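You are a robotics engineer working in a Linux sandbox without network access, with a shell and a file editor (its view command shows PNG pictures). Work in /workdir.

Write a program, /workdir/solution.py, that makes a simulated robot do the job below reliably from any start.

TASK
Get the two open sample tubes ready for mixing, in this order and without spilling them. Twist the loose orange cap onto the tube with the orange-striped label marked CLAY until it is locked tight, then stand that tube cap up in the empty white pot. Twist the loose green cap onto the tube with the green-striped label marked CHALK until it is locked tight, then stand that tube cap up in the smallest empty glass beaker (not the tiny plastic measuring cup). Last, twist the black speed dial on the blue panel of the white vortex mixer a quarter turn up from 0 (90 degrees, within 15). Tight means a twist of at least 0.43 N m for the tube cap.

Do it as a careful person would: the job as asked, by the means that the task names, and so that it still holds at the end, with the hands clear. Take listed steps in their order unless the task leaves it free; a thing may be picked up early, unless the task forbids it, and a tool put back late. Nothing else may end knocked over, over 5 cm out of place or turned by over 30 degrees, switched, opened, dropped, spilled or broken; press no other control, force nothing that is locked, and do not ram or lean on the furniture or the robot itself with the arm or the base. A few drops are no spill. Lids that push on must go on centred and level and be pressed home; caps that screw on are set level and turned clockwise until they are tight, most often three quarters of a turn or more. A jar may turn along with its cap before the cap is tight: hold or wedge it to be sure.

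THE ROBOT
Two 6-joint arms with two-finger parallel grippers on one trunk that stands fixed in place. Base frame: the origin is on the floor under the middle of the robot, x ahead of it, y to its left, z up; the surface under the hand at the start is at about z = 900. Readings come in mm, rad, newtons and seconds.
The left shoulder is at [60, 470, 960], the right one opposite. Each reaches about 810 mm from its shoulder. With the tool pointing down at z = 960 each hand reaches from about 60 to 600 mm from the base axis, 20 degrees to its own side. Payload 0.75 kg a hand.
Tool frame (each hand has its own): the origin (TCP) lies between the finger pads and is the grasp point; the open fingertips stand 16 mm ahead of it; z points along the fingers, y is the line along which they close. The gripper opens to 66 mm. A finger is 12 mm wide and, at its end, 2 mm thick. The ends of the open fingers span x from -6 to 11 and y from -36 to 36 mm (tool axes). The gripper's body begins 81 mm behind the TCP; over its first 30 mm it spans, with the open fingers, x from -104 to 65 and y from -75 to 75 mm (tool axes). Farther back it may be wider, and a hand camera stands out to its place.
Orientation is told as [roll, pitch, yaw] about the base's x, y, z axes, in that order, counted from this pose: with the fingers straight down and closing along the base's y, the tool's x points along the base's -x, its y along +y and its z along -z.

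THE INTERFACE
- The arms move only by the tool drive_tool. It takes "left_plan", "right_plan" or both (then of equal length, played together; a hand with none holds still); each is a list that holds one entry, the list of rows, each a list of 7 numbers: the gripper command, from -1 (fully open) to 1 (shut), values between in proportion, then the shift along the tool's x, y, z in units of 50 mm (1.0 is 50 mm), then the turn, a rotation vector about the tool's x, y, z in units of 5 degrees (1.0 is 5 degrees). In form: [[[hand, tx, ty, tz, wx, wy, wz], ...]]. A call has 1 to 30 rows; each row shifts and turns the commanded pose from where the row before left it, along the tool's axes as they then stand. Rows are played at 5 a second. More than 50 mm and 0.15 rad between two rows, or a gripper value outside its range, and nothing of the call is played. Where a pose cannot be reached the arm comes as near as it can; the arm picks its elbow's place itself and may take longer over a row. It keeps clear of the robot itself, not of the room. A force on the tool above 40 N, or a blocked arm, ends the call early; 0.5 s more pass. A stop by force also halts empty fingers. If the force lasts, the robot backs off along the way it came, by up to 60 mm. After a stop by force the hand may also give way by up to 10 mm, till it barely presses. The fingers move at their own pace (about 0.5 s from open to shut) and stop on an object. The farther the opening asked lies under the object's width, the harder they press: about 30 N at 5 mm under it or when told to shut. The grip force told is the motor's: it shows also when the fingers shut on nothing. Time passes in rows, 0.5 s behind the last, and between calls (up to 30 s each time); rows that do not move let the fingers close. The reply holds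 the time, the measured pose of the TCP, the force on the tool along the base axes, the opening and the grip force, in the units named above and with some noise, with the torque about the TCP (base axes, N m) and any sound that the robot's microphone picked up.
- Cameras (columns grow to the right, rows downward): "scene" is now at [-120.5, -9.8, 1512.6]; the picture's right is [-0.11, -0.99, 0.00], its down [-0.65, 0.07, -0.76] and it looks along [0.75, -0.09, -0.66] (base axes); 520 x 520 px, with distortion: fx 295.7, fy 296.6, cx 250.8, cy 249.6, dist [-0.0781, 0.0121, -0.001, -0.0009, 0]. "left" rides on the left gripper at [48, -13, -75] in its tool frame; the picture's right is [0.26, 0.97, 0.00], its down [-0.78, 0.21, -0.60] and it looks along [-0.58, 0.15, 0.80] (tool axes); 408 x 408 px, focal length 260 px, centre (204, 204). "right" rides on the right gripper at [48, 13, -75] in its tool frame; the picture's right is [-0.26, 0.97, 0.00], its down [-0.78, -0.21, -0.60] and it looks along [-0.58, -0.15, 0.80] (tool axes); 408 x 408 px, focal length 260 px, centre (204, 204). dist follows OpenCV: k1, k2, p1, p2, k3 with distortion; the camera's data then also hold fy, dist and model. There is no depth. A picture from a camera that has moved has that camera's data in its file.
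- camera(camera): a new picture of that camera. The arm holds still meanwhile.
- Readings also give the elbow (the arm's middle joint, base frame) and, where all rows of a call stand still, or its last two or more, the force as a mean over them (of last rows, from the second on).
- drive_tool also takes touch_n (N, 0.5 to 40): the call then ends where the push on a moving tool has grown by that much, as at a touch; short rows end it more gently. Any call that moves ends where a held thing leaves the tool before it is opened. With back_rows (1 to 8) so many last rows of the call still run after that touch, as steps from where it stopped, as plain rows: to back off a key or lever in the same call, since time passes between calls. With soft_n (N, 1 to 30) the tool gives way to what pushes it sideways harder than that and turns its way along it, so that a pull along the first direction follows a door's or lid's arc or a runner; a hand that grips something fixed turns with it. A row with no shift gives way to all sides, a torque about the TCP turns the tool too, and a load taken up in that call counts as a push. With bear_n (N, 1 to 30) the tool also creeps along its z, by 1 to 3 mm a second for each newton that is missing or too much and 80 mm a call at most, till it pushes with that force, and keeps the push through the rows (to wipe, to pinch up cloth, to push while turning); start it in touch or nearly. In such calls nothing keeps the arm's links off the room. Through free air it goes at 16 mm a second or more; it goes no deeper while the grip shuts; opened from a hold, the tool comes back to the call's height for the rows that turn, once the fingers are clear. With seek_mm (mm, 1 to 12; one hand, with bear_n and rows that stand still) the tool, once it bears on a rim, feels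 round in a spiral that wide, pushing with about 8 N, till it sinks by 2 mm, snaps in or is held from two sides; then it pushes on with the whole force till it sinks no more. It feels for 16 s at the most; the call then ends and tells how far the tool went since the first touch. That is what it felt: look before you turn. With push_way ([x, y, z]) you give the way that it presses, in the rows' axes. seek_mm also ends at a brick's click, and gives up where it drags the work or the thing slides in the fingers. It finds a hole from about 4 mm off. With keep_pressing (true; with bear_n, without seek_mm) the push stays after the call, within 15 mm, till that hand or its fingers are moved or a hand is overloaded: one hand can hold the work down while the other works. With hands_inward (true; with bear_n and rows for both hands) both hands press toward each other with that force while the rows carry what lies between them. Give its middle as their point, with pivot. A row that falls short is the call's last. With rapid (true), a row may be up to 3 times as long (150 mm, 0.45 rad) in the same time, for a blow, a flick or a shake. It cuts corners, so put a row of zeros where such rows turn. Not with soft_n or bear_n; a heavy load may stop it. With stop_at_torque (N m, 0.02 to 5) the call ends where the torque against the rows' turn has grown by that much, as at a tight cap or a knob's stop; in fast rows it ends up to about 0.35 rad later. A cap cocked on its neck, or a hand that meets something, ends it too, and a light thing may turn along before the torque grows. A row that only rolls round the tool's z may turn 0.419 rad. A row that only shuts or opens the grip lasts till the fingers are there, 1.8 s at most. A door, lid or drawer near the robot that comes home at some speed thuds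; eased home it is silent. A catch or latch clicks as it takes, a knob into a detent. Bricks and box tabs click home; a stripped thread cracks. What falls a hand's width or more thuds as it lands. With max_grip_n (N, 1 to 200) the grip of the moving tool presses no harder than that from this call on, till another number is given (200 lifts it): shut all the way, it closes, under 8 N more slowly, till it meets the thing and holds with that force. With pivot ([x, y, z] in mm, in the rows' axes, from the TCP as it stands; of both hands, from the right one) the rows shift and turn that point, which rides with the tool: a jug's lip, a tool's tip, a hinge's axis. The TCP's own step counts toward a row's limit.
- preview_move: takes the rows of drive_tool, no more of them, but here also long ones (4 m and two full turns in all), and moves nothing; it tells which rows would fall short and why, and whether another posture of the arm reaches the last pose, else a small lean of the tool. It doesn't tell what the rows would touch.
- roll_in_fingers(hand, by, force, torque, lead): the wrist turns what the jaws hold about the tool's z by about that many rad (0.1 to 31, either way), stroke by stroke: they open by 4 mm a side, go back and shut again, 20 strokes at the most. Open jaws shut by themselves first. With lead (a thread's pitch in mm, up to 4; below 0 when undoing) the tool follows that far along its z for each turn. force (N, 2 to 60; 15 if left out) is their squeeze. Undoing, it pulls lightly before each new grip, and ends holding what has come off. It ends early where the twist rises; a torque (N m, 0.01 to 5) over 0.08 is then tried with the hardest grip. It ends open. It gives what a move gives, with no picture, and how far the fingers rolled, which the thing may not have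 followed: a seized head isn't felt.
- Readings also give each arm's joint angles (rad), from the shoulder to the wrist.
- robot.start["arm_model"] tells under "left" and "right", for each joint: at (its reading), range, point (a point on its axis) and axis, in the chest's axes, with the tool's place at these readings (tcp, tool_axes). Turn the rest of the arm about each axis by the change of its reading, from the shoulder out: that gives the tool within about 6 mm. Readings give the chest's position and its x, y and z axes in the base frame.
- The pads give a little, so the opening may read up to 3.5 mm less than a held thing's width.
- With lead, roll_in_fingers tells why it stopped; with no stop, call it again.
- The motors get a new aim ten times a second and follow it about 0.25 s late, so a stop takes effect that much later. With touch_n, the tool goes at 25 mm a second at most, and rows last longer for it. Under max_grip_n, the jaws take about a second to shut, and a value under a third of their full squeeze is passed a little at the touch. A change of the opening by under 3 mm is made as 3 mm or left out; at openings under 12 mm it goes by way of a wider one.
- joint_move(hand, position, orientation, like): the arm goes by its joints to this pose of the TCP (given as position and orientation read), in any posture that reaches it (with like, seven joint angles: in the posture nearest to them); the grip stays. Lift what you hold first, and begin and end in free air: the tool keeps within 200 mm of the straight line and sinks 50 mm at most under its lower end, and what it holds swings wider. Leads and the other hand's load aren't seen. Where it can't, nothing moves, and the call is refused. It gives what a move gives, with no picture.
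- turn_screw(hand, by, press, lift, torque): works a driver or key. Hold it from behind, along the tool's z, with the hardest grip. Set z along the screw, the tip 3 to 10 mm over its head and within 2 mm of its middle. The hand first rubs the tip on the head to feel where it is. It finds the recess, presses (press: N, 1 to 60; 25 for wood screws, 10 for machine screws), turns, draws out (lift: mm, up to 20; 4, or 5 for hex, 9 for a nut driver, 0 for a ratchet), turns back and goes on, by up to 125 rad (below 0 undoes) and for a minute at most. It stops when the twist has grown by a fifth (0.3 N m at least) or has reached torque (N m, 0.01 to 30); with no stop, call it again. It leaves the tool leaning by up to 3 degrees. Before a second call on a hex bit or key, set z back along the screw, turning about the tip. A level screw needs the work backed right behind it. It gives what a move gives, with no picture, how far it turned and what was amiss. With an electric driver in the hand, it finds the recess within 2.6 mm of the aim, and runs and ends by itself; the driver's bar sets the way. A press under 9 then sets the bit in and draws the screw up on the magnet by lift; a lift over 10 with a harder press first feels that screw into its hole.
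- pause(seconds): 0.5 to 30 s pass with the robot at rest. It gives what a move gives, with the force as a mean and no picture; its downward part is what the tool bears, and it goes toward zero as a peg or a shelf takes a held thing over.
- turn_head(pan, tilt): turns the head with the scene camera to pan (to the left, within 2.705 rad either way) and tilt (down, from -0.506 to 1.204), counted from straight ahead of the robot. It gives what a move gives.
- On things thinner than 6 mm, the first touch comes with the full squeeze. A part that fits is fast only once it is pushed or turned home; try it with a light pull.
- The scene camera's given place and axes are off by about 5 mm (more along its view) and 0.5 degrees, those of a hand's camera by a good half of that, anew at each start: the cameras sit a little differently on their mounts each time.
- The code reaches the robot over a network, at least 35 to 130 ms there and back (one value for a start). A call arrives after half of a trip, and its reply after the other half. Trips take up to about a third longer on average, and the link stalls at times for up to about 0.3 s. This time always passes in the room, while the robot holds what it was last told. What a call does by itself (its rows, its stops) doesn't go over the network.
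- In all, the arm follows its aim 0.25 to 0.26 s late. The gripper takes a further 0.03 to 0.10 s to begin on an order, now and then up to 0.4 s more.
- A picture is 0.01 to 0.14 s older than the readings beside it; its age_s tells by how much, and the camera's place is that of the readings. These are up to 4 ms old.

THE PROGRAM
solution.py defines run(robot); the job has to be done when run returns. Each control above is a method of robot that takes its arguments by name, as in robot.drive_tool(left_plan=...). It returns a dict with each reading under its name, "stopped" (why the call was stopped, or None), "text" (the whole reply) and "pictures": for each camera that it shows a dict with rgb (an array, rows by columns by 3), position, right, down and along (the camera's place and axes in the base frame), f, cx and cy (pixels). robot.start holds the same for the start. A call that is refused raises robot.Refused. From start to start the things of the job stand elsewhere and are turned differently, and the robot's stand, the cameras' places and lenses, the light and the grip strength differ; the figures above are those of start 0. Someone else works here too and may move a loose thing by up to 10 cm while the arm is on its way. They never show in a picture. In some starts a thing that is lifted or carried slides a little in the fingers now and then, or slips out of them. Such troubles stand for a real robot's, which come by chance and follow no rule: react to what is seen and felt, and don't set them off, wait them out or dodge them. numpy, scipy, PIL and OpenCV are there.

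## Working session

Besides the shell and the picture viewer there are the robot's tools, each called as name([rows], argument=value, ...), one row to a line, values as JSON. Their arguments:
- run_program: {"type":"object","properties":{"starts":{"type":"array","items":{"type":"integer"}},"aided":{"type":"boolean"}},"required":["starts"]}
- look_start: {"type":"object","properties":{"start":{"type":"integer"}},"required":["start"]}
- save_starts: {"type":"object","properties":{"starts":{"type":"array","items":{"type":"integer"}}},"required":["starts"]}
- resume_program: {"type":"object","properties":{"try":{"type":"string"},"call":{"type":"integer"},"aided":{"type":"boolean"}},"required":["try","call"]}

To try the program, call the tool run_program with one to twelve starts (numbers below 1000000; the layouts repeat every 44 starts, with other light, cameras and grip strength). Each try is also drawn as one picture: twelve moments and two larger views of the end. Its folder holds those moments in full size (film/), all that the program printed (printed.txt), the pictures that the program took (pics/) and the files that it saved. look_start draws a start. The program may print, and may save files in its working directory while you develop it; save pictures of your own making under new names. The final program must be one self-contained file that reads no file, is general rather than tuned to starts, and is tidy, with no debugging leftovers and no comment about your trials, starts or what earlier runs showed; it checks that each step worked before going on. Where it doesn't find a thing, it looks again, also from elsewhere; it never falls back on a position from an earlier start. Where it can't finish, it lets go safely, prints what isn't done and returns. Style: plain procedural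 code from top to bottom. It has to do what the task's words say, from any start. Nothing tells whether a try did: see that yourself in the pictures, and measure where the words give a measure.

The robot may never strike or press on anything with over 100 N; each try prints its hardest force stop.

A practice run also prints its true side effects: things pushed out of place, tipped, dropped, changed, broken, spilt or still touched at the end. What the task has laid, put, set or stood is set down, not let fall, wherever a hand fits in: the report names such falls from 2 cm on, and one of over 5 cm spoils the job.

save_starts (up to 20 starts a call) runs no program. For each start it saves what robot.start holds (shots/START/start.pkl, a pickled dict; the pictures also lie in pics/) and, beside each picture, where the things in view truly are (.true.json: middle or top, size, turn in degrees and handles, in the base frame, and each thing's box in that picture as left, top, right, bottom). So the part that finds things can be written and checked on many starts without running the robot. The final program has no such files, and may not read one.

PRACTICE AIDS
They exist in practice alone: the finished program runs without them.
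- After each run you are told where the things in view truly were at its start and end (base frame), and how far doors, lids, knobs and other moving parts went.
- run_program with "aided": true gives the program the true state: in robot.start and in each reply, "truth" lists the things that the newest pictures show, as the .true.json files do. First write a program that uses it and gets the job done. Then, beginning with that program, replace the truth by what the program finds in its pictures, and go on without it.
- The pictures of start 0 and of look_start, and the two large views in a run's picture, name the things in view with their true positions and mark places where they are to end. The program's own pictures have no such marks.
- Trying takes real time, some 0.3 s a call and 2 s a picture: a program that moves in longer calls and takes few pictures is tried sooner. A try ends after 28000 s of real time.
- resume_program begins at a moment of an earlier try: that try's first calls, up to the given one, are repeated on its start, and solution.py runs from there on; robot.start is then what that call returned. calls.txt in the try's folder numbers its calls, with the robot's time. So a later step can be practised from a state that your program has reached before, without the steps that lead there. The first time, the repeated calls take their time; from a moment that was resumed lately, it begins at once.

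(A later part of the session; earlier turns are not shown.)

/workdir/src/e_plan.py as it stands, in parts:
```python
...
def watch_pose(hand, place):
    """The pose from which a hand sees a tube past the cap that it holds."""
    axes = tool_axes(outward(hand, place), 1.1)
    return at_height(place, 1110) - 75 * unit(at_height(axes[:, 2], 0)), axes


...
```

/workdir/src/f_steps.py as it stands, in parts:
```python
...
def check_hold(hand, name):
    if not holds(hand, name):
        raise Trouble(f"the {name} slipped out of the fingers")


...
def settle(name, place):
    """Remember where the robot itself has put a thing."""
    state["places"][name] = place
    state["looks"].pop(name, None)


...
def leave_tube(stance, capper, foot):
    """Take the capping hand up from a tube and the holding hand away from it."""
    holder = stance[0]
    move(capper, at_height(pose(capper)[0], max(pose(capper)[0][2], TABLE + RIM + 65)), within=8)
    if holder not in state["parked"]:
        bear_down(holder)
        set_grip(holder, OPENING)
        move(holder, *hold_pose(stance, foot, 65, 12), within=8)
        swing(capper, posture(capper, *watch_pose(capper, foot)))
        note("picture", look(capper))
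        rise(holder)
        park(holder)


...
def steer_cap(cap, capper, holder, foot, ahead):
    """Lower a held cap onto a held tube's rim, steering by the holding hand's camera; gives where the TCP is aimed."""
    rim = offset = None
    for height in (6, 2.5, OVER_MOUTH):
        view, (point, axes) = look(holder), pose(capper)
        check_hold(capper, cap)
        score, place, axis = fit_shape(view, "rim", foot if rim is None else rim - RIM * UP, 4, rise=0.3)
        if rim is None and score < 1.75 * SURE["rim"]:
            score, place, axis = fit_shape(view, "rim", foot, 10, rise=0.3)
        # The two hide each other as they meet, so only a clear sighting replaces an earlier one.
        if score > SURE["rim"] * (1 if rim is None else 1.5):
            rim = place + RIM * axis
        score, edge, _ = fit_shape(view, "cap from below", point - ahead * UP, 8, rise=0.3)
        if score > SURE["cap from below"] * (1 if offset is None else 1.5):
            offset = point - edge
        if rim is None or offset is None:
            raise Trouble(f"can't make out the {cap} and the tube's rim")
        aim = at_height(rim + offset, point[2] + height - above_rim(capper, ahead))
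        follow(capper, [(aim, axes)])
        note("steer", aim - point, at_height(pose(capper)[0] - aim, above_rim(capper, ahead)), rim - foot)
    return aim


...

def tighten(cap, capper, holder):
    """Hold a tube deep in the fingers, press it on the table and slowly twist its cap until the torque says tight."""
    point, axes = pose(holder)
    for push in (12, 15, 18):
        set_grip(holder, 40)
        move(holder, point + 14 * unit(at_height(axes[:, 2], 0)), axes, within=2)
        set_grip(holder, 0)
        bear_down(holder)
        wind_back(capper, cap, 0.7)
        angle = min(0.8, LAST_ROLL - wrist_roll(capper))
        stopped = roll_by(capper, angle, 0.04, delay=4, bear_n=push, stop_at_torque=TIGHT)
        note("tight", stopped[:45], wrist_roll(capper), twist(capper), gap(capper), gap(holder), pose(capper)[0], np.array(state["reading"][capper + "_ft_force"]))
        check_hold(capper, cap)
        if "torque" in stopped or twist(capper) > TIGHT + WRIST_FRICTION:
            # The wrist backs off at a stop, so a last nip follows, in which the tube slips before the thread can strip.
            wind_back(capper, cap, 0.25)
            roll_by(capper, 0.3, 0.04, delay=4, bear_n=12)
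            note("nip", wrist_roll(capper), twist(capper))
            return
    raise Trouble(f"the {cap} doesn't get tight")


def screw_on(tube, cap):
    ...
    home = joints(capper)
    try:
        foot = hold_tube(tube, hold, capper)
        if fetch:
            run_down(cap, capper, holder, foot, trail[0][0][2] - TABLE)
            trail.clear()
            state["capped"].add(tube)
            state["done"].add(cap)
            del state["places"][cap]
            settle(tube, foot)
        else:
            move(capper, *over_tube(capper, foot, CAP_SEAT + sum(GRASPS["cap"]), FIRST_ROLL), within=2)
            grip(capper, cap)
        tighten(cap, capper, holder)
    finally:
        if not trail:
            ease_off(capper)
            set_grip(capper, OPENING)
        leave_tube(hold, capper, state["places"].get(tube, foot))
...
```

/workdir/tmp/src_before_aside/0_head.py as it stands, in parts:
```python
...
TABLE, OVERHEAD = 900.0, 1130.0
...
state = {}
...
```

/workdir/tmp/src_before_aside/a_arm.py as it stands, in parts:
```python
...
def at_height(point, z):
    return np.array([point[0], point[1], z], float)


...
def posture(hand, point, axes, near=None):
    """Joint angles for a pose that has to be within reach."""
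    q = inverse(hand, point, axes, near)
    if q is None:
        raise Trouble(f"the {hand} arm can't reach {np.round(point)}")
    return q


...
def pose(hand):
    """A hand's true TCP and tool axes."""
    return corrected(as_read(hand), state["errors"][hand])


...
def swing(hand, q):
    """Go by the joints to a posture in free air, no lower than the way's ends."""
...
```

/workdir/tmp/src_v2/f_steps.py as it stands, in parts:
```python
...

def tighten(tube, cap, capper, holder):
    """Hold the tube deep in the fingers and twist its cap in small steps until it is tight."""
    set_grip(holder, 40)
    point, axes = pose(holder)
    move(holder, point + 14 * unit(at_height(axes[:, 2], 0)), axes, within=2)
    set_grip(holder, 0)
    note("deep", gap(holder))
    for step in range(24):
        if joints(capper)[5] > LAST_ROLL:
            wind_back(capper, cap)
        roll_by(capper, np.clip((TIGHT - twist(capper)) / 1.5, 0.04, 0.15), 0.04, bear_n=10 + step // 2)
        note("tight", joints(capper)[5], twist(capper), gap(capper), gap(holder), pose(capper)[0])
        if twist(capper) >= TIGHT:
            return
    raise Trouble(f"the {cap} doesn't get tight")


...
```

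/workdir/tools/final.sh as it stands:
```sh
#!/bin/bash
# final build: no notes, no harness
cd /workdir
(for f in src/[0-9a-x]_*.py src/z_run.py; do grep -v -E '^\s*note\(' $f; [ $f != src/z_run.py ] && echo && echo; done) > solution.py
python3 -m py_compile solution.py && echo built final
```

```bash
cd /workdir; python3 - <<'E'
p='src/f_steps.py'; s=open(p).read()
def rep(old,new):
    global s
    assert s.count(old)==1,old
    s=s.replace(old,new)
rep('def tighten(cap, capper, holder):','def tighten(tube, cap, capper, holder):')
rep('''        tighten(cap, capper, holder)
''','''        tighten(tube, cap, capper, holder)
''')
rep('''        check_hold(capper, cap)
        if "torque" in stopped or''','''        check_hold(capper, cap)
        settle(tube, at_height(pose(capper)[0], TABLE))
        if "torque" in stopped or''')
rep('''            del state["places"][cap]
            settle(tube, foot)
''','''            del state["places"][cap]
''')
rep('''            swing(capper, posture(capper, *watch_pose(capper, foot)))
''','''            swing(capper, posture(capper, *watch_pose(capper, foot)))
''') if False else None
open(p,'w').write(s)
E
tools/mk.sh exp/dev.py
```

```text
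built
```

run_program(starts=[9032,9033,9034,9035,9036,9037,9039,9042,9043,9045,9049,9073])

```text
start 9032: the program ran to its end; ended at 492 s after 281 calls; force stops 0; side effects: none; picture: runs/051_start9032/film.png
truly, at the start (base frame, mm): sample tube middle [469.0, 14.0, 955.0], turned 34.0 degrees; rod pot middle [647.0, -137.0, 945.0], turned -130.0 degrees; sample tube middle [359.0, 153.0, 955.0], turned -128.0 degrees; small beaker middle [585.0, 65.0, 936.0], turned 116.0 degrees; vortex speed dial middle [593.0, 158.0, 953.0], turned to 0.0 degrees (shut 0.0, open 180.0); tube cap middle [341.0, -490.0, 993.0], turned -110.0 degrees; sample tube middle [341.0, -490.0, 948.0], turned -110.0 degrees; glass beaker middle [408.0, -437.0, 945.0], turned -115.0 degrees; rubber stopper middle [403.0, -453.0, 922.0], turned -90.0 degrees; steel nut middle [369.0, -590.0, 902.0], turned -75.0 degrees; tube cap middle [350.0, 70.0, 906.0], turned -90.0 degrees; rate key middle [514.0, -507.0, 945.0], slid to -0.0 (shut 0.0, open 2.0); volume key middle [514.0, -531.0, 945.0], slid to -0.0 (shut 0.0, open 2.0); stop key middle [514.0, -555.0, 945.0], slid to -0.0 (shut 0.0, open 2.0); run key middle [514.0, -579.0, 945.0], slid to -0.0 (shut 0.0, open 2.0); syringe tip cap middle [390.0, -672.0, 908.0], turned -90.0 degrees
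truly, at the end (base frame, mm): sample tube middle [648.0, -136.0, 959.0], turned -6.0 degrees; rod pot middle [647.0, -137.0, 945.0], turned -130.0 degrees; sample tube middle [585.0, 62.0, 959.0], turned -127.0 degrees; small beaker middle [585.0, 65.0, 936.0], turned 116.0 degrees; vortex speed dial middle [592.0, 159.0, 953.0], turned to 87.7 degrees (shut 0.0, open 180.0); tube cap middle [341.0, -490.0, 993.0], turned -110.0 degrees; sample tube middle [341.0, -490.0, 948.0], turned -110.0 degrees; glass beaker middle [408.0, -437.0, 945.0], turned -115.0 degrees; rubber stopper middle [403.0, -453.0, 922.0], turned -90.0 degrees; steel nut middle [369.0, -590.0, 902.0], turned -75.0 degrees; stir dial middle [559.0, 370.0, 951.0], turned to 0.0 degrees (shut 0.0, open 180.0); heat dial middle [559.0, 470.0, 951.0], turned to 0.0 degrees (shut 0.0, open 180.0); run key middle [514.0, -579.0, 945.0], slid to -0.0 (shut 0.0, open 2.0); measuring cup middle [542.0, -295.0, 919.0], turned -90.0 degrees; beaker with blue crystals middle [580.0, 585.0, 947.0], turned -90.0 degrees
truly, parts that move: vortex speed dial turns from 0 (shut) to 180 (open) degrees: 0 at the start, 0 to 87.7 on the way, 87.7 at the end; rate key slides from 0 (shut) to 2 (open) mm: -0 at the start, -0 to -0 on the way, -0 at the end; volume key slides from 0 (shut) to 2 (open) mm: -0 at the start, -0 to -0 on the way, -0 at the end; stop key slides from 0 (shut) to 2 (open) mm: -0 at the start, -0 to -0 on the way, -0 at the end; run key slides from 0 (shut) to 2 (open) mm: -0 at the start, -0 to -0 on the way, -0 at the end; stir dial turns from 0 (shut) to 180 (open) degrees: 0 at the start, 0 to 0 on the way, 0 at the end; heat dial turns from 0 (shut) to 180 (open) degrees: 0 at the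 start, 0 to 0 on the way, 0 at the end; vortex cup slides from 0 (shut) to 4 (open) mm: -0 at the start, -0 to -0 on the way, -0 at the end
Done.

start 9033: the program ran to its end; ended at 520 s after 284 calls; force stops 0; side effects: none; picture: runs/051_start9033/film.png
truly, at the start (base frame, mm): sample tube middle [430.0, -158.0, 955.0], turned 168.0 degrees; rod pot middle [654.0, -76.0, 945.0], turned -165.0 degrees; sample tube middle [420.0, 232.0, 955.0], turned -149.0 degrees; small beaker middle [533.0, 130.0, 936.0], turned 162.0 degrees; vortex speed dial middle [593.0, 208.0, 953.0], turned to 0.0 degrees (shut 0.0, open 180.0); tube cap middle [341.0, -440.0, 993.0], turned -110.0 degrees; sample tube middle [341.0, -440.0, 948.0], turned -110.0 degrees; glass beaker middle [408.0, -387.0, 945.0], turned -115.0 degrees; rubber stopper middle [403.0, -403.0, 922.0], turned -90.0 degrees; steel nut middle [369.0, -540.0, 902.0], turned -75.0 degrees; tube cap middle [350.0, 120.0, 906.0], turned -90.0 degrees; volume key middle [514.0, -481.0, 945.0], slid to -0.0 (shut 0.0, open 2.0); rate key middle [514.0, -457.0, 945.0], slid to -0.0 (shut 0.0, open 2.0); stop key middle [514.0, -505.0, 945.0], slid to -0.0 (shut 0.0, open 2.0); run key middle [514.0, -529.0, 945.0], slid to -0.0 (shut 0.0, open 2.0); syringe tip cap middle [390.0, -622.0, 908.0], turned -90.0 degrees
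truly, at the end (base frame, mm): sample tube middle [656.0, -76.0, 959.0], turned 146.0 degrees; rod pot middle [654.0, -76.0, 945.0], turned -165.0 degrees; sample tube middle [532.0, 127.0, 959.0], turned -165.0 degrees; small beaker middle [533.0, 130.0, 936.0], turned 162.0 degrees; vortex speed dial middle [594.0, 207.0, 953.0], turned to 88.8 degrees (shut 0.0, open 180.0); tube cap middle [341.0, -440.0, 993.0], turned -110.0 degrees; sample tube middle [341.0, -440.0, 948.0], turned -110.0 degrees; glass beaker middle [408.0, -387.0, 945.0], turned -115.0 degrees; rubber stopper middle [403.0, -403.0, 922.0], turned -90.0 degrees; steel nut middle [369.0, -540.0, 902.0], turned -75.0 degrees; rate key middle [514.0, -457.0, 945.0], slid to -0.0 (shut 0.0, open 2.0); volume key middle [514.0, -481.0, 945.0], slid to -0.0 (shut 0.0, open 2.0); stop key middle [514.0, -505.0, 945.0], slid to -0.0 (shut 0.0, open 2.0); stir dial middle [559.0, 420.0, 951.0], turned to 0.0 degrees (shut 0.0, open 180.0); run key middle [514.0, -529.0, 945.0], slid to -0.0 (shut 0.0, open 2.0); syringe tip cap middle [390.0, -622.0, 908.0], turned -90.0 degrees
truly, parts that move: vortex speed dial turns from 0 (shut) to 180 (open) degrees: 0 at the start, 0 to 88.9 on the way, 88.8 at the end; volume key slides from 0 (shut) to 2 (open) mm: -0 at the start, -0 to -0 on the way, -0 at the end; rate key slides from 0 (shut) to 2 (open) mm: -0 at the start, -0 to -0 on the way, -0 at the end; stop key slides from 0 (shut) to 2 (open) mm: -0 at the start, -0 to -0 on the way, -0 at the end; run key slides from 0 (shut) to 2 (open) mm: -0 at the start, -0 to -0 on the way, -0 at the end; stir dial turns from 0 (shut) to 180 (open) degrees: 0 at the start, 0 to 0 on the way, 0 at the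 end; vortex cup slides from 0 (shut) to 4 (open) mm: -0 at the start, -0 to -0 on the way, -0 at the end; dial turns from 0 (shut) to 355 (open) degrees: 0 at the start, 0 to 0 on the way, 0 at the end
Done.

start 9034: the program ran to its end; ended at 552 s after 292 calls; force stops 0; side effects: none; picture: runs/051_start9034/film.png
truly, at the start (base frame, mm): sample tube middle [498.0, -236.0, 955.0], turned 138.0 degrees; rod pot middle [575.0, -201.0, 945.0], turned 154.0 degrees; sample tube middle [454.0, -127.0, 955.0], turned 56.0 degrees; small beaker middle [673.0, -68.0, 936.0], turned 137.0 degrees; vortex speed dial middle [593.0, 58.0, 953.0], turned to 0.0 degrees (shut 0.0, open 180.0); tube cap middle [350.0, -190.0, 906.0], turned -90.0 degrees; tube cap middle [350.0, -30.0, 906.0], turned -90.0 degrees; heat dial middle [559.0, 370.0, 951.0], turned to 0.0 degrees (shut 0.0, open 180.0); beaker with blue crystals middle [580.0, 485.0, 947.0], turned -90.0 degrees; large beaker middle [595.0, 590.0, 956.0], turned -90.0 degrees; stir dial middle [559.0, 270.0, 951.0], turned to 0.0 degrees (shut 0.0, open 180.0); measuring cup middle [542.0, -395.0, 919.0], turned -90.0 degrees; glass beaker middle [408.0, -537.0, 945.0], turned -115.0 degrees; tube cap middle [341.0, -590.0, 993.0], turned -110.0 degrees
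truly, at the end (base frame, mm): sample tube middle [576.0, -202.0, 959.0], turned 115.0 degrees; rod pot middle [575.0, -201.0, 945.0], turned 154.0 degrees; sample tube middle [675.0, -66.0, 959.0], turned 21.0 degrees; small beaker middle [673.0, -68.0, 936.0], turned 137.0 degrees; vortex speed dial middle [593.0, 57.0, 953.0], turned to 87.2 degrees (shut 0.0, open 180.0); tube cap middle [341.0, -590.0, 993.0], turned -110.0 degrees; glass beaker middle [408.0, -537.0, 945.0], turned -115.0 degrees; sample tube middle [341.0, -590.0, 948.0], turned -110.0 degrees; rubber stopper middle [403.0, -553.0, 922.0], turned -90.0 degrees; heat dial middle [559.0, 370.0, 951.0], turned to 0.0 degrees (shut 0.0, open 180.0); measuring cup middle [542.0, -395.0, 919.0], turned -90.0 degrees; stir dial middle [559.0, 270.0, 951.0], turned to 0.0 degrees (shut 0.0, open 180.0); beaker with blue crystals middle [580.0, 485.0, 947.0], turned -90.0 degrees; rate key middle [514.0, -607.0, 945.0], slid to -0.0 (shut 0.0, open 2.0); tube cap middle [576.0, -202.0, 1011.0], turned 61.0 degrees; volume key middle [514.0, -631.0, 945.0], slid to -0.0 (shut 0.0, open 2.0)
truly, parts that move: vortex speed dial turns from 0 (shut) to 180 (open) degrees: 0 at the start, 0 to 87.2 on the way, 87.2 at the end; heat dial turns from 0 (shut) to 180 (open) degrees: 0 at the start, 0 to 0 on the way, 0 at the end; stir dial turns from 0 (shut) to 180 (open) degrees: 0 at the start, 0 to 0 on the way, 0 at the end; rate key slides from 0 (shut) to 2 (open) mm: -0 at the start, -0 to -0 on the way, -0 at the end; volume key slides from 0 (shut) to 2 (open) mm: -0 at the start, -0 to -0 on the way, -0 at the end; stop key slides from 0 (shut) to 2 (open) mm: -0 at the start, -0 to -0 on the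 way, -0 at the end; vortex cup slides from 0 (shut) to 4 (open) mm: -0 at the start, -0 to -0 on the way, -0 at the end; run key slides from 0 (shut) to 2 (open) mm: -0 at the start, -0 to -0 on the way, -0 at the end
Done.

start 9035: the program ran to its end; ended at 602 s after 354 calls; force stops 0; side effects: none; picture: runs/051_start9035/film.png
truly, at the start (base frame, mm): sample tube middle [473.0, -113.0, 955.0], turned 79.0 degrees; rod pot middle [571.0, -28.0, 945.0], turned 128.0 degrees; sample tube middle [502.0, 57.0, 955.0], turned -84.0 degrees; small beaker middle [660.0, -52.0, 936.0], turned 106.0 degrees; vortex speed dial middle [593.0, 158.0, 953.0], turned to 0.0 degrees (shut 0.0, open 180.0); tube cap middle [341.0, -490.0, 993.0], turned -110.0 degrees; sample tube middle [341.0, -490.0, 948.0], turned -110.0 degrees; glass beaker middle [408.0, -437.0, 945.0], turned -115.0 degrees; rubber stopper middle [403.0, -453.0, 922.0], turned -90.0 degrees; steel nut middle [369.0, -590.0, 902.0], turned -75.0 degrees; tube cap middle [350.0, 70.0, 906.0], turned -90.0 degrees; rate key middle [514.0, -507.0, 945.0], slid to -0.0 (shut 0.0, open 2.0); volume key middle [514.0, -531.0, 945.0], slid to -0.0 (shut 0.0, open 2.0); stop key middle [514.0, -555.0, 945.0], slid to -0.0 (shut 0.0, open 2.0); run key middle [514.0, -579.0, 945.0], slid to -0.0 (shut 0.0, open 2.0); syringe tip cap middle [390.0, -672.0, 908.0], turned -90.0 degrees
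truly, at the end (base frame, mm): sample tube middle [572.0, -29.0, 959.0], turned 66.0 degrees; rod pot middle [571.0, -28.0, 945.0], turned 128.0 degrees; sample tube middle [661.0, -55.0, 959.0], turned -132.0 degrees; small beaker middle [660.0, -52.0, 936.0], turned 106.0 degrees; vortex speed dial middle [592.0, 159.0, 953.0], turned to 87.4 degrees (shut 0.0, open 180.0); tube cap middle [341.0, -490.0, 993.0], turned -110.0 degrees; sample tube middle [341.0, -490.0, 948.0], turned -110.0 degrees; glass beaker middle [408.0, -437.0, 945.0], turned -115.0 degrees; rubber stopper middle [403.0, -453.0, 922.0], turned -90.0 degrees; steel nut middle [369.0, -590.0, 902.0], turned -75.0 degrees; stir dial middle [559.0, 370.0, 951.0], turned to 0.0 degrees (shut 0.0, open 180.0); heat dial middle [559.0, 470.0, 951.0], turned to 0.0 degrees (shut 0.0, open 180.0); run key middle [514.0, -579.0, 945.0], slid to -0.0 (shut 0.0, open 2.0); measuring cup middle [542.0, -295.0, 919.0], turned -90.0 degrees; beaker with blue crystals middle [580.0, 585.0, 947.0], turned -90.0 degrees
truly, parts that move: vortex speed dial turns from 0 (shut) to 180 (open) degrees: 0 at the start, 0 to 87.4 on the way, 87.4 at the end; rate key slides from 0 (shut) to 2 (open) mm: -0 at the start, -0 to -0 on the way, -0 at the end; volume key slides from 0 (shut) to 2 (open) mm: -0 at the start, -0 to -0 on the way, -0 at the end; stop key slides from 0 (shut) to 2 (open) mm: -0 at the start, -0 to -0 on the way, -0 at the end; run key slides from 0 (shut) to 2 (open) mm: -0 at the start, -0 to -0 on the way, -0 at the end; stir dial turns from 0 (shut) to 180 (open) degrees: 0 at the start, 0 to 0 on the way, 0 at the end; heat dial turns from 0 (shut) to 180 (open) degrees: 0 at the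 start, 0 to 0 on the way, 0 at the end; vortex cup slides from 0 (shut) to 4 (open) mm: -0 at the start, -0 to -0 on the way, -0 at the end
Done.

start 9036: the program ran to its end; ended at 488 s after 267 calls; force stops 0; side effects: none; picture: runs/051_start9036/film.png
truly, at the start (base frame, mm): sample tube middle [418.0, -272.0, 955.0], turned 82.0 degrees; rod pot middle [667.0, -136.0, 945.0], turned 117.0 degrees; sample tube middle [373.0, 170.0, 955.0], turned -46.0 degrees; small beaker middle [599.0, -9.0, 936.0], turned -115.0 degrees; vortex speed dial middle [593.0, 108.0, 953.0], turned to 0.0 degrees (shut 0.0, open 180.0); tube cap middle [350.0, -140.0, 906.0], turned -90.0 degrees; tube cap middle [350.0, 20.0, 906.0], turned -90.0 degrees; heat dial middle [559.0, 420.0, 951.0], turned to 0.0 degrees (shut 0.0, open 180.0); beaker with blue crystals middle [580.0, 535.0, 947.0], turned -90.0 degrees; stir dial middle [559.0, 320.0, 951.0], turned to 0.0 degrees (shut 0.0, open 180.0); large beaker middle [595.0, 640.0, 956.0], turned -90.0 degrees; measuring cup middle [542.0, -345.0, 919.0], turned -90.0 degrees; hotplate stirrer middle [653.0, 370.0, 945.0], turned -90.0 degrees
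truly, at the end (base frame, mm): sample tube middle [667.0, -133.0, 959.0], turned 72.0 degrees; rod pot middle [667.0, -136.0, 945.0], turned 116.0 degrees; sample tube middle [600.0, -7.0, 959.0], turned -94.0 degrees; small beaker middle [599.0, -9.0, 936.0], turned -115.0 degrees; vortex speed dial middle [593.0, 107.0, 953.0], turned to 88.8 degrees (shut 0.0, open 180.0); tube cap middle [341.0, -540.0, 993.0], turned -110.0 degrees; sample tube middle [341.0, -540.0, 948.0], turned -110.0 degrees; glass beaker middle [408.0, -487.0, 945.0], turned -115.0 degrees; rubber stopper middle [403.0, -504.0, 922.0], turned -90.0 degrees; heat dial middle [559.0, 420.0, 951.0], turned to 0.0 degrees (shut 0.0, open 180.0); rate key middle [514.0, -557.0, 945.0], slid to -0.0 (shut 0.0, open 2.0); stir dial middle [559.0, 320.0, 951.0], turned to 0.0 degrees (shut 0.0, open 180.0); measuring cup middle [542.0, -345.0, 919.0], turned -90.0 degrees; volume key middle [514.0, -581.0, 945.0], slid to -0.0 (shut 0.0, open 2.0); steel nut middle [369.0, -640.0, 902.0], turned -75.0 degrees; stop key middle [514.0, -605.0, 945.0], slid to -0.0 (shut 0.0, open 2.0)
truly, parts that move: vortex speed dial turns from 0 (shut) to 180 (open) degrees: 0 at the start, 0 to 88.8 on the way, 88.8 at the end; heat dial turns from 0 (shut) to 180 (open) degrees: 0 at the start, 0 to 0 on the way, 0 at the end; stir dial turns from 0 (shut) to 180 (open) degrees: 0 at the start, 0 to 0 on the way, 0 at the end; rate key slides from 0 (shut) to 2 (open) mm: -0 at the start, -0 to -0 on the way, -0 at the end; volume key slides from 0 (shut) to 2 (open) mm: -0 at the start, -0 to -0 on the way, -0 at the end; stop key slides from 0 (shut) to 2 (open) mm: -0 at the start, -0 to -0 on the way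, -0 at the end; run key slides from 0 (shut) to 2 (open) mm: -0 at the start, -0 to -0 on the way, -0 at the end; vortex cup slides from 0 (shut) to 4 (open) mm: -0 at the start, -0 to -0 on the way, -0 at the end
Done.

start 9037: the program ran to its end; ended at 537 s after 296 calls; force stops 0; side effects: none; picture: runs/051_start9037/film.png
truly, at the start (base frame, mm): sample tube middle [378.0, -227.0, 955.0], turned 53.0 degrees; rod pot middle [663.0, -110.0, 945.0], turned 89.0 degrees; sample tube middle [495.0, 98.0, 955.0], turned 176.0 degrees; small beaker middle [517.0, -104.0, 936.0], turned 98.0 degrees; vortex speed dial middle [593.0, 158.0, 953.0], turned to 0.0 degrees (shut 0.0, open 180.0); tube cap middle [350.0, -90.0, 906.0], turned -90.0 degrees; tube cap middle [350.0, 70.0, 906.0], turned -90.0 degrees; tube cap middle [341.0, -490.0, 993.0], turned -110.0 degrees; glass beaker middle [408.0, -437.0, 945.0], turned -115.0 degrees; measuring cup middle [542.0, -295.0, 919.0], turned -90.0 degrees; sample tube middle [341.0, -490.0, 948.0], turned -110.0 degrees; stir dial middle [559.0, 370.0, 951.0], turned to 0.0 degrees (shut 0.0, open 180.0); vortex cup middle [673.0, 180.0, 994.0], slid to -0.0 (shut 0.0, open 4.0)
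truly, at the end (base frame, mm): sample tube middle [662.0, -108.0, 959.0], turned 15.0 degrees; rod pot middle [663.0, -110.0, 945.0], turned 89.0 degrees; sample tube middle [518.0, -106.0, 959.0], turned 168.0 degrees; small beaker middle [517.0, -104.0, 936.0], turned 98.0 degrees; vortex speed dial middle [593.0, 158.0, 953.0], turned to 87.5 degrees (shut 0.0, open 180.0); tube cap middle [341.0, -490.0, 993.0], turned -110.0 degrees; sample tube middle [341.0, -490.0, 948.0], turned -110.0 degrees; glass beaker middle [408.0, -437.0, 945.0], turned -115.0 degrees; rubber stopper middle [403.0, -454.0, 922.0], turned -90.0 degrees; steel nut middle [369.0, -590.0, 902.0], turned -75.0 degrees; rate key middle [514.0, -507.0, 945.0], slid to -0.0 (shut 0.0, open 2.0); volume key middle [514.0, -531.0, 945.0], slid to -0.0 (shut 0.0, open 2.0); stop key middle [514.0, -555.0, 945.0], slid to -0.0 (shut 0.0, open 2.0); stir dial middle [559.0, 370.0, 951.0], turned to 0.0 degrees (shut 0.0, open 180.0); heat dial middle [559.0, 470.0, 951.0], turned to 0.0 degrees (shut 0.0, open 180.0); run key middle [514.0, -579.0, 945.0], slid to -0.0 (shut 0.0, open 2.0)
truly, parts that move: vortex speed dial turns from 0 (shut) to 180 (open) degrees: 0 at the start, 0 to 87.5 on the way, 87.5 at the end; stir dial turns from 0 (shut) to 180 (open) degrees: 0 at the start, 0 to 0 on the way, 0 at the end; vortex cup slides from 0 (shut) to 4 (open) mm: -0 at the start, -0 to -0 on the way, -0 at the end; heat dial turns from 0 (shut) to 180 (open) degrees: 0 at the start, 0 to 0 on the way, 0 at the end; rate key slides from 0 (shut) to 2 (open) mm: -0 at the start, -0 to -0 on the way, -0 at the end; volume key slides from 0 (shut) to 2 (open) mm: -0 at the start, -0 to -0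 on the way, -0 at the end; stop key slides from 0 (shut) to 2 (open) mm: -0 at the start, -0 to -0 on the way, -0 at the end; run key slides from 0 (shut) to 2 (open) mm: -0 at the start, -0 to -0 on the way, -0 at the end
Done.

start 9039: the program ran to its end; ended at 530 s after 296 calls; force stops 0; side effects: none; picture: runs/051_start9039/film.png
truly, at the start (base frame, mm): sample tube middle [414.0, -123.0, 955.0], turned 42.0 degrees; rod pot middle [526.0, -146.0, 945.0], turned 101.0 degrees; sample tube middle [468.0, 217.0, 955.0], turned 67.0 degrees; small beaker middle [645.0, -52.0, 936.0], turned 76.0 degrees; vortex speed dial middle [593.0, 158.0, 953.0], turned to 0.0 degrees (shut 0.0, open 180.0); tube cap middle [341.0, -490.0, 993.0], turned -110.0 degrees; sample tube middle [341.0, -490.0, 948.0], turned -110.0 degrees; glass beaker middle [408.0, -437.0, 945.0], turned -115.0 degrees; rubber stopper middle [403.0, -453.0, 922.0], turned -90.0 degrees; steel nut middle [369.0, -590.0, 902.0], turned -75.0 degrees; tube cap middle [350.0, 70.0, 906.0], turned -90.0 degrees; rate key middle [514.0, -507.0, 945.0], slid to -0.0 (shut 0.0, open 2.0); volume key middle [514.0, -531.0, 945.0], slid to -0.0 (shut 0.0, open 2.0); stop key middle [514.0, -555.0, 945.0], slid to -0.0 (shut 0.0, open 2.0); run key middle [514.0, -579.0, 945.0], slid to -0.0 (shut 0.0, open 2.0); syringe tip cap middle [390.0, -672.0, 908.0], turned -90.0 degrees
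truly, at the end (base frame, mm): sample tube middle [526.0, -145.0, 959.0], turned 18.0 degrees; rod pot middle [526.0, -146.0, 945.0], turned 100.0 degrees; sample tube middle [646.0, -52.0, 959.0], turned 16.0 degrees; small beaker middle [645.0, -52.0, 936.0], turned 76.0 degrees; vortex speed dial middle [593.0, 158.0, 953.0], turned to 89.3 degrees (shut 0.0, open 180.0); tube cap middle [341.0, -490.0, 993.0], turned -110.0 degrees; sample tube middle [341.0, -490.0, 948.0], turned -110.0 degrees; glass beaker middle [408.0, -437.0, 945.0], turned -115.0 degrees; rubber stopper middle [403.0, -453.0, 922.0], turned -90.0 degrees; rate key middle [514.0, -507.0, 945.0], slid to -0.0 (shut 0.0, open 2.0); steel nut middle [369.0, -590.0, 902.0], turned -75.0 degrees; volume key middle [514.0, -531.0, 945.0], slid to -0.0 (shut 0.0, open 2.0); stir dial middle [559.0, 370.0, 951.0], turned to 0.0 degrees (shut 0.0, open 180.0); heat dial middle [559.0, 470.0, 951.0], turned to 0.0 degrees (shut 0.0, open 180.0); stop key middle [514.0, -555.0, 945.0], slid to -0.0 (shut 0.0, open 2.0); run key middle [514.0, -579.0, 945.0], slid to -0.0 (shut 0.0, open 2.0)
truly, parts that move: vortex speed dial turns from 0 (shut) to 180 (open) degrees: 0 at the start, 0 to 89.3 on the way, 89.3 at the end; rate key slides from 0 (shut) to 2 (open) mm: -0 at the start, -0 to -0 on the way, -0 at the end; volume key slides from 0 (shut) to 2 (open) mm: -0 at the start, -0 to -0 on the way, -0 at the end; stop key slides from 0 (shut) to 2 (open) mm: -0 at the start, -0 to -0 on the way, -0 at the end; run key slides from 0 (shut) to 2 (open) mm: -0 at the start, -0 to -0 on the way, -0 at the end; stir dial turns from 0 (shut) to 180 (open) degrees: 0 at the start, 0 to 0 on the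 way, 0 at the end; heat dial turns from 0 (shut) to 180 (open) degrees: 0 at the start, 0 to 0 on the way, 0 at the end; vortex cup slides from 0 (shut) to 4 (open) mm: -0 at the start, -0 to -0 on the way, -0 at the end
Done.

start 9042: the program ran to its end; ended at 517 s after 304 calls; force stops 0; side effects: none; picture: runs/051_start9042/film.png
truly, at the start (base frame, mm): sample tube middle [469.0, 92.0, 955.0], turned 151.0 degrees; rod pot middle [524.0, -9.0, 945.0], turned 64.0 degrees; sample tube middle [481.0, 256.0, 955.0], turned -65.0 degrees; small beaker middle [670.0, 101.0, 936.0], turned 109.0 degrees; vortex speed dial middle [593.0, 358.0, 953.0], turned to 0.0 degrees (shut 0.0, open 180.0); tube cap middle [341.0, -290.0, 993.0], turned -110.0 degrees; syringe tip cap middle [390.0, -472.0, 908.0], turned -90.0 degrees; steel nut middle [369.0, -390.0, 902.0], turned -75.0 degrees; sample tube middle [341.0, -290.0, 948.0], turned -110.0 degrees; tube cap middle [350.0, 270.0, 906.0], turned -90.0 degrees; run key middle [514.0, -379.0, 945.0], slid to -0.0 (shut 0.0, open 2.0); stop key middle [514.0, -355.0, 945.0], slid to -0.0 (shut 0.0, open 2.0); volume key middle [514.0, -331.0, 945.0], slid to -0.0 (shut 0.0, open 2.0); glass beaker middle [408.0, -237.0, 945.0], turned -115.0 degrees; tube cap middle [350.0, 110.0, 906.0], turned -90.0 degrees; syringe middle [665.0, -500.0, 1003.0], turned 131.0 degrees
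truly, at the end (base frame, mm): sample tube middle [523.0, -8.0, 959.0], turned 112.0 degrees; rod pot middle [523.0, -8.0, 945.0], turned 62.0 degrees; sample tube middle [671.0, 99.0, 959.0], turned -82.0 degrees; small beaker middle [670.0, 101.0, 936.0], turned 110.0 degrees; vortex speed dial middle [593.0, 357.0, 953.0], turned to 87.5 degrees (shut 0.0, open 180.0); tube cap middle [341.0, -290.0, 993.0], turned -110.0 degrees; sample tube middle [341.0, -290.0, 948.0], turned -110.0 degrees; steel nut middle [369.0, -390.0, 902.0], turned -75.0 degrees; syringe tip cap middle [390.0, -472.0, 908.0], turned -90.0 degrees; glass beaker middle [408.0, -237.0, 945.0], turned -115.0 degrees; run key middle [514.0, -379.0, 945.0], slid to -0.0 (shut 0.0, open 2.0); stop key middle [514.0, -355.0, 945.0], slid to -0.0 (shut 0.0, open 2.0); volume key middle [514.0, -331.0, 945.0], slid to -0.0 (shut 0.0, open 2.0); rate key middle [514.0, -307.0, 945.0], slid to -0.0 (shut 0.0, open 2.0); stir dial middle [559.0, 570.0, 951.0], turned to 0.0 degrees (shut 0.0, open 180.0); buffer syringe plunger middle [665.0, -422.0, 1004.0], slid to 19.0 (shut 60.0, open 0.0)
truly, parts that move: vortex speed dial turns from 0 (shut) to 180 (open) degrees: 0 at the start, 0 to 87.5 on the way, 87.5 at the end; run key slides from 0 (shut) to 2 (open) mm: -0 at the start, -0 to -0 on the way, -0 at the end; stop key slides from 0 (shut) to 2 (open) mm: -0 at the start, -0 to -0 on the way, -0 at the end; volume key slides from 0 (shut) to 2 (open) mm: -0 at the start, -0 to -0 on the way, -0 at the end; buffer syringe plunger slides from 60 (shut) to 0 (open) mm: 19 at the start, 19 to 19 on the way, 19 at the end; stir dial turns from 0 (shut) to 180 (open) degrees: 0 at the start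, 0 to 0 on the way, 0 at the end; vortex cup slides from 0 (shut) to 4 (open) mm: -0 at the start, -0 to -0 on the way, -0 at the end; rate key slides from 0 (shut) to 2 (open) mm: -0 at the start, -0 to -0 on the way, -0 at the end
Done.

start 9043: the program ran to its end; ended at 516 s after 288 calls; force stops 0; side effects: none; picture: runs/051_start9043/film.png
truly, at the start (base frame, mm): sample tube middle [509.0, 85.0, 955.0], turned 16.0 degrees; rod pot middle [592.0, -13.0, 945.0], turned -174.0 degrees; sample tube middle [556.0, 277.0, 955.0], turned -94.0 degrees; small beaker middle [712.0, 125.0, 936.0], turned -83.0 degrees; vortex speed dial middle [643.0, 308.0, 953.0], turned to 0.0 degrees (shut 0.0, open 180.0); tube cap middle [391.0, -340.0, 993.0], turned -110.0 degrees; sample tube middle [391.0, -340.0, 948.0], turned -110.0 degrees; steel nut middle [419.0, -440.0, 902.0], turned -75.0 degrees; tube cap middle [400.0, 220.0, 906.0], turned -90.0 degrees; syringe tip cap middle [440.0, -522.0, 908.0], turned -90.0 degrees; glass beaker middle [458.0, -287.0, 945.0], turned -115.0 degrees; run key middle [564.0, -429.0, 945.0], slid to -0.0 (shut 0.0, open 2.0); stop key middle [564.0, -405.0, 945.0], slid to -0.0 (shut 0.0, open 2.0); volume key middle [564.0, -381.0, 945.0], slid to -0.0 (shut 0.0, open 2.0); rate key middle [564.0, -357.0, 945.0], slid to -0.0 (shut 0.0, open 2.0); tube cap middle [400.0, 60.0, 906.0], turned -90.0 degrees
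truly, at the end (base frame, mm): sample tube middle [591.0, -15.0, 959.0], turned -4.0 degrees; rod pot middle [592.0, -13.0, 945.0], turned -174.0 degrees; sample tube middle [713.0, 122.0, 959.0], turned -113.0 degrees; small beaker middle [712.0, 125.0, 936.0], turned -83.0 degrees; vortex speed dial middle [644.0, 307.0, 953.0], turned to 89.8 degrees (shut 0.0, open 180.0); tube cap middle [391.0, -340.0, 993.0], turned -110.0 degrees; sample tube middle [391.0, -340.0, 948.0], turned -110.0 degrees; steel nut middle [419.0, -440.0, 902.0], turned -75.0 degrees; glass beaker middle [458.0, -287.0, 945.0], turned -115.0 degrees; syringe tip cap middle [440.0, -522.0, 908.0], turned -90.0 degrees; stop key middle [564.0, -405.0, 945.0], slid to -0.0 (shut 0.0, open 2.0); volume key middle [564.0, -381.0, 945.0], slid to -0.0 (shut 0.0, open 2.0); run key middle [564.0, -429.0, 945.0], slid to -0.0 (shut 0.0, open 2.0); rate key middle [564.0, -357.0, 945.0], slid to -0.0 (shut 0.0, open 2.0); stir dial middle [609.0, 520.0, 951.0], turned to 0.0 degrees (shut 0.0, open 180.0)
truly, parts that move: vortex speed dial turns from 0 (shut) to 180 (open) degrees: 0 at the start, 0 to 89.8 on the way, 89.8 at the end; run key slides from 0 (shut) to 2 (open) mm: -0 at the start, -0 to -0 on the way, -0 at the end; stop key slides from 0 (shut) to 2 (open) mm: -0 at the start, -0 to -0 on the way, -0 at the end; volume key slides from 0 (shut) to 2 (open) mm: -0 at the start, -0 to -0 on the way, -0 at the end; rate key slides from 0 (shut) to 2 (open) mm: -0 at the start, -0 to -0 on the way, -0 at the end; stir dial turns from 0 (shut) to 180 (open) degrees: 0 at the start, 0 to 0 on the way, 0 at the end; vortex cup slides from 0 (shut) to 4 (open) mm: -0 at the start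, -0 to -0 on the way, -0 at the end; heat dial turns from 0 (shut) to 180 (open) degrees: 0 at the start, 0 to 0 on the way, 0 at the end
Done.

start 9045: the program ran to its end; ended at 528 s after 314 calls; force stops 0; side effects: none; picture: runs/051_start9045/film.png
truly, at the start (base frame, mm): sample tube middle [381.0, -126.0, 955.0], turned 2.0 degrees; rod pot middle [560.0, -27.0, 945.0], turned 178.0 degrees; sample tube middle [418.0, 325.0, 955.0], turned 127.0 degrees; small beaker middle [710.0, 134.0, 936.0], turned -36.0 degrees; vortex speed dial middle [593.0, 258.0, 953.0], turned to 0.0 degrees (shut 0.0, open 180.0); tube cap middle [341.0, -390.0, 993.0], turned -110.0 degrees; sample tube middle [341.0, -390.0, 948.0], turned -110.0 degrees; steel nut middle [369.0, -490.0, 902.0], turned -75.0 degrees; glass beaker middle [408.0, -337.0, 945.0], turned -115.0 degrees; tube cap middle [350.0, 170.0, 906.0], turned -90.0 degrees; syringe tip cap middle [390.0, -572.0, 908.0], turned -90.0 degrees; run key middle [514.0, -479.0, 945.0], slid to -0.0 (shut 0.0, open 2.0); stop key middle [514.0, -455.0, 945.0], slid to -0.0 (shut 0.0, open 2.0); volume key middle [514.0, -431.0, 945.0], slid to -0.0 (shut 0.0, open 2.0); rate key middle [514.0, -407.0, 945.0], slid to -0.0 (shut 0.0, open 2.0); tube cap middle [350.0, 10.0, 906.0], turned -90.0 degrees
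truly, at the end (base frame, mm): sample tube middle [559.0, -29.0, 959.0], turned -23.0 degrees; rod pot middle [560.0, -27.0, 945.0], turned 178.0 degrees; sample tube middle [712.0, 136.0, 959.0], turned 91.0 degrees; small beaker middle [710.0, 134.0, 936.0], turned -36.0 degrees; vortex speed dial middle [594.0, 257.0, 953.0], turned to 90.2 degrees (shut 0.0, open 180.0); tube cap middle [341.0, -390.0, 993.0], turned -110.0 degrees; sample tube middle [341.0, -390.0, 948.0], turned -110.0 degrees; glass beaker middle [408.0, -337.0, 945.0], turned -115.0 degrees; steel nut middle [369.0, -490.0, 902.0], turned -75.0 degrees; rate key middle [514.0, -407.0, 945.0], slid to -0.0 (shut 0.0, open 2.0); volume key middle [514.0, -431.0, 945.0], slid to -0.0 (shut 0.0, open 2.0); stop key middle [514.0, -455.0, 945.0], slid to -0.0 (shut 0.0, open 2.0); syringe tip cap middle [390.0, -572.0, 908.0], turned -90.0 degrees; run key middle [514.0, -479.0, 945.0], slid to -0.0 (shut 0.0, open 2.0); stir dial middle [559.0, 470.0, 951.0], turned to 0.0 degrees (shut 0.0, open 180.0); heat dial middle [559.0, 570.0, 951.0], turned to 0.0 degrees (shut 0.0, open 180.0)
truly, parts that move: vortex speed dial turns from 0 (shut) to 180 (open) degrees: 0 at the start, 0 to 90.2 on the way, 90.2 at the end; run key slides from 0 (shut) to 2 (open) mm: -0 at the start, -0 to -0 on the way, -0 at the end; stop key slides from 0 (shut) to 2 (open) mm: -0 at the start, -0 to -0 on the way, -0 at the end; volume key slides from 0 (shut) to 2 (open) mm: -0 at the start, -0 to -0 on the way, -0 at the end; rate key slides from 0 (shut) to 2 (open) mm: -0 at the start, -0 to -0 on the way, -0 at the end; stir dial turns from 0 (shut) to 180 (open) degrees: 0 at the start, 0 to 0 on the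 way, 0 at the end; vortex cup slides from 0 (shut) to 4 (open) mm: -0 at the start, -0 to -0 on the way, -0 at the end; heat dial turns from 0 (shut) to 180 (open) degrees: 0 at the start, 0 to 0 on the way, 0 at the end
Done.

start 9049: the program ran to its end; ended at 517 s after 287 calls; force stops 0; side effects: none; picture: runs/051_start9049/film.png
truly, at the start (base frame, mm): sample tube middle [379.0, -135.0, 955.0], turned 45.0 degrees; rod pot middle [519.0, -154.0, 945.0], turned -51.0 degrees; sample tube middle [423.0, -42.0, 955.0], turned 100.0 degrees; small beaker middle [670.0, -118.0, 936.0], turned 75.0 degrees; vortex speed dial middle [593.0, 58.0, 953.0], turned to 0.0 degrees (shut 0.0, open 180.0); tube cap middle [350.0, -190.0, 906.0], turned -90.0 degrees; tube cap middle [350.0, -30.0, 906.0], turned -90.0 degrees; heat dial middle [559.0, 370.0, 951.0], turned to 0.0 degrees (shut 0.0, open 180.0); beaker with blue crystals middle [580.0, 485.0, 947.0], turned -90.0 degrees; large beaker middle [595.0, 590.0, 956.0], turned -90.0 degrees; stir dial middle [559.0, 270.0, 951.0], turned to 0.0 degrees (shut 0.0, open 180.0); measuring cup middle [542.0, -395.0, 919.0], turned -90.0 degrees; glass beaker middle [408.0, -537.0, 945.0], turned -115.0 degrees; tube cap middle [341.0, -590.0, 993.0], turned -110.0 degrees
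truly, at the end (base frame, mm): sample tube middle [518.0, -155.0, 959.0], turned 21.0 degrees; rod pot middle [519.0, -154.0, 945.0], turned -51.0 degrees; sample tube middle [673.0, -117.0, 959.0], turned 65.0 degrees; small beaker middle [670.0, -118.0, 936.0], turned 75.0 degrees; vortex speed dial middle [594.0, 57.0, 953.0], turned to 89.1 degrees (shut 0.0, open 180.0); tube cap middle [341.0, -590.0, 993.0], turned -110.0 degrees; glass beaker middle [408.0, -537.0, 945.0], turned -115.0 degrees; sample tube middle [341.0, -590.0, 948.0], turned -110.0 degrees; rubber stopper middle [403.0, -553.0, 922.0], turned -90.0 degrees; heat dial middle [559.0, 370.0, 951.0], turned to 0.0 degrees (shut 0.0, open 180.0); tube cap middle [518.0, -155.0, 1011.0], turned 88.0 degrees; measuring cup middle [542.0, -395.0, 919.0], turned -90.0 degrees; stir dial middle [559.0, 270.0, 951.0], turned to 0.0 degrees (shut 0.0, open 180.0); rate key middle [514.0, -607.0, 945.0], slid to -0.0 (shut 0.0, open 2.0); beaker with blue crystals middle [580.0, 485.0, 947.0], turned -90.0 degrees; volume key middle [514.0, -631.0, 945.0], slid to -0.0 (shut 0.0, open 2.0)
truly, parts that move: vortex speed dial turns from 0 (shut) to 180 (open) degrees: 0 at the start, 0 to 89.1 on the way, 89.1 at the end; heat dial turns from 0 (shut) to 180 (open) degrees: 0 at the start, 0 to 0 on the way, 0 at the end; stir dial turns from 0 (shut) to 180 (open) degrees: 0 at the start, 0 to 0 on the way, 0 at the end; rate key slides from 0 (shut) to 2 (open) mm: -0 at the start, -0 to -0 on the way, -0 at the end; volume key slides from 0 (shut) to 2 (open) mm: -0 at the start, -0 to -0 on the way, -0 at the end; stop key slides from 0 (shut) to 2 (open) mm: -0 at the start, -0 to -0 on the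 way, -0 at the end; vortex cup slides from 0 (shut) to 4 (open) mm: -0 at the start, -0 to -0 on the way, -0 at the end; run key slides from 0 (shut) to 2 (open) mm: -0 at the start, -0 to -0 on the way, -0 at the end
Done.

start 9073: the program ran to its end; ended at 513 s after 291 calls; force stops 0; side effects: none; picture: runs/051_start9073/film.png
truly, at the start (base frame, mm): sample tube middle [417.0, -249.0, 955.0], turned -158.0 degrees; rod pot middle [554.0, -111.0, 945.0], turned -83.0 degrees; sample tube middle [355.0, 197.0, 955.0], turned 175.0 degrees; small beaker middle [623.0, -10.0, 936.0], turned 118.0 degrees; vortex speed dial middle [593.0, 158.0, 953.0], turned to 0.0 degrees (shut 0.0, open 180.0); tube cap middle [350.0, 70.0, 906.0], turned -90.0 degrees; tube cap middle [350.0, -90.0, 906.0], turned -90.0 degrees; tube cap middle [341.0, -490.0, 993.0], turned -110.0 degrees; glass beaker middle [408.0, -437.0, 945.0], turned -115.0 degrees; measuring cup middle [542.0, -295.0, 919.0], turned -90.0 degrees; sample tube middle [341.0, -490.0, 948.0], turned -110.0 degrees
truly, at the end (base frame, mm): sample tube middle [553.0, -113.0, 959.0], turned 177.0 degrees; rod pot middle [554.0, -111.0, 945.0], turned -83.0 degrees; sample tube middle [624.0, -4.0, 959.0], turned 95.0 degrees; small beaker middle [623.0, -10.0, 936.0], turned 118.0 degrees; vortex speed dial middle [593.0, 158.0, 953.0], turned to 88.0 degrees (shut 0.0, open 180.0); tube cap middle [341.0, -490.0, 993.0], turned -110.0 degrees; sample tube middle [341.0, -490.0, 948.0], turned -110.0 degrees; glass beaker middle [408.0, -437.0, 945.0], turned -115.0 degrees; rubber stopper middle [403.0, -453.0, 922.0], turned -90.0 degrees; steel nut middle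 [369.0, -590.0, 902.0], turned -75.0 degrees; volume key middle [514.0, -531.0, 945.0], slid to -0.0 (shut 0.0, open 2.0); stir dial middle [559.0, 370.0, 951.0], turned to 0.0 degrees (shut 0.0, open 180.0); heat dial middle [559.0, 470.0, 951.0], turned to 0.0 degrees (shut 0.0, open 180.0); stop key middle [514.0, -555.0, 945.0], slid to -0.0 (shut 0.0, open 2.0); run key middle [514.0, -579.0, 945.0], slid to -0.0 (shut 0.0, open 2.0); measuring cup middle [542.0, -295.0, 919.0], turned -90.0 degrees
truly, parts that move: vortex speed dial turns from 0 (shut) to 180 (open) degrees: 0 at the start, 0 to 88 on the way, 88 at the end; stir dial turns from 0 (shut) to 180 (open) degrees: 0 at the start, 0 to 0 on the way, 0 at the end; heat dial turns from 0 (shut) to 180 (open) degrees: 0 at the start, 0 to 0 on the way, 0 at the end; volume key slides from 0 (shut) to 2 (open) mm: -0 at the start, -0 to -0 on the way, -0 at the end; vortex cup slides from 0 (shut) to 4 (open) mm: -0 at the start, -0 to -0 on the way, -0 at the end; rate key slides from 0 (shut) to 2 (open) mm: -0 at the start, -0 to -0 on the way, -0 at the end; stop key slides from 0 (shut) to 2 (open) mm: -0 at the start, -0 to -0 on the way, -0 at the end; run key slides from 0 (shut) to 2 (open) mm: -0 at the start, -0 to -0 on the way, -0 at the end
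Done.
```

```bash
cd /workdir && cat tools/final.sh && tools/final.sh; wc -l solution.py; awk 'length>120' solution.py | head; grep -nw note solution.py | head; python -c "import ast;ast.parse(open('solution.py').read())"; grep -n "open(\|pickle\|imwrite\|truth" solution.py | head
```

```text
#!/bin/bash
# final build: no notes, no harness
cd /workdir
(for f in src/[0-9a-x]_*.py src/z_run.py; do grep -v -E '^\s*note\(' $f; [ $f != src/z_run.py ] && echo && echo; done) > solution.py
python3 -m py_compile solution.py && echo built final
built final
1652 solution.py
```

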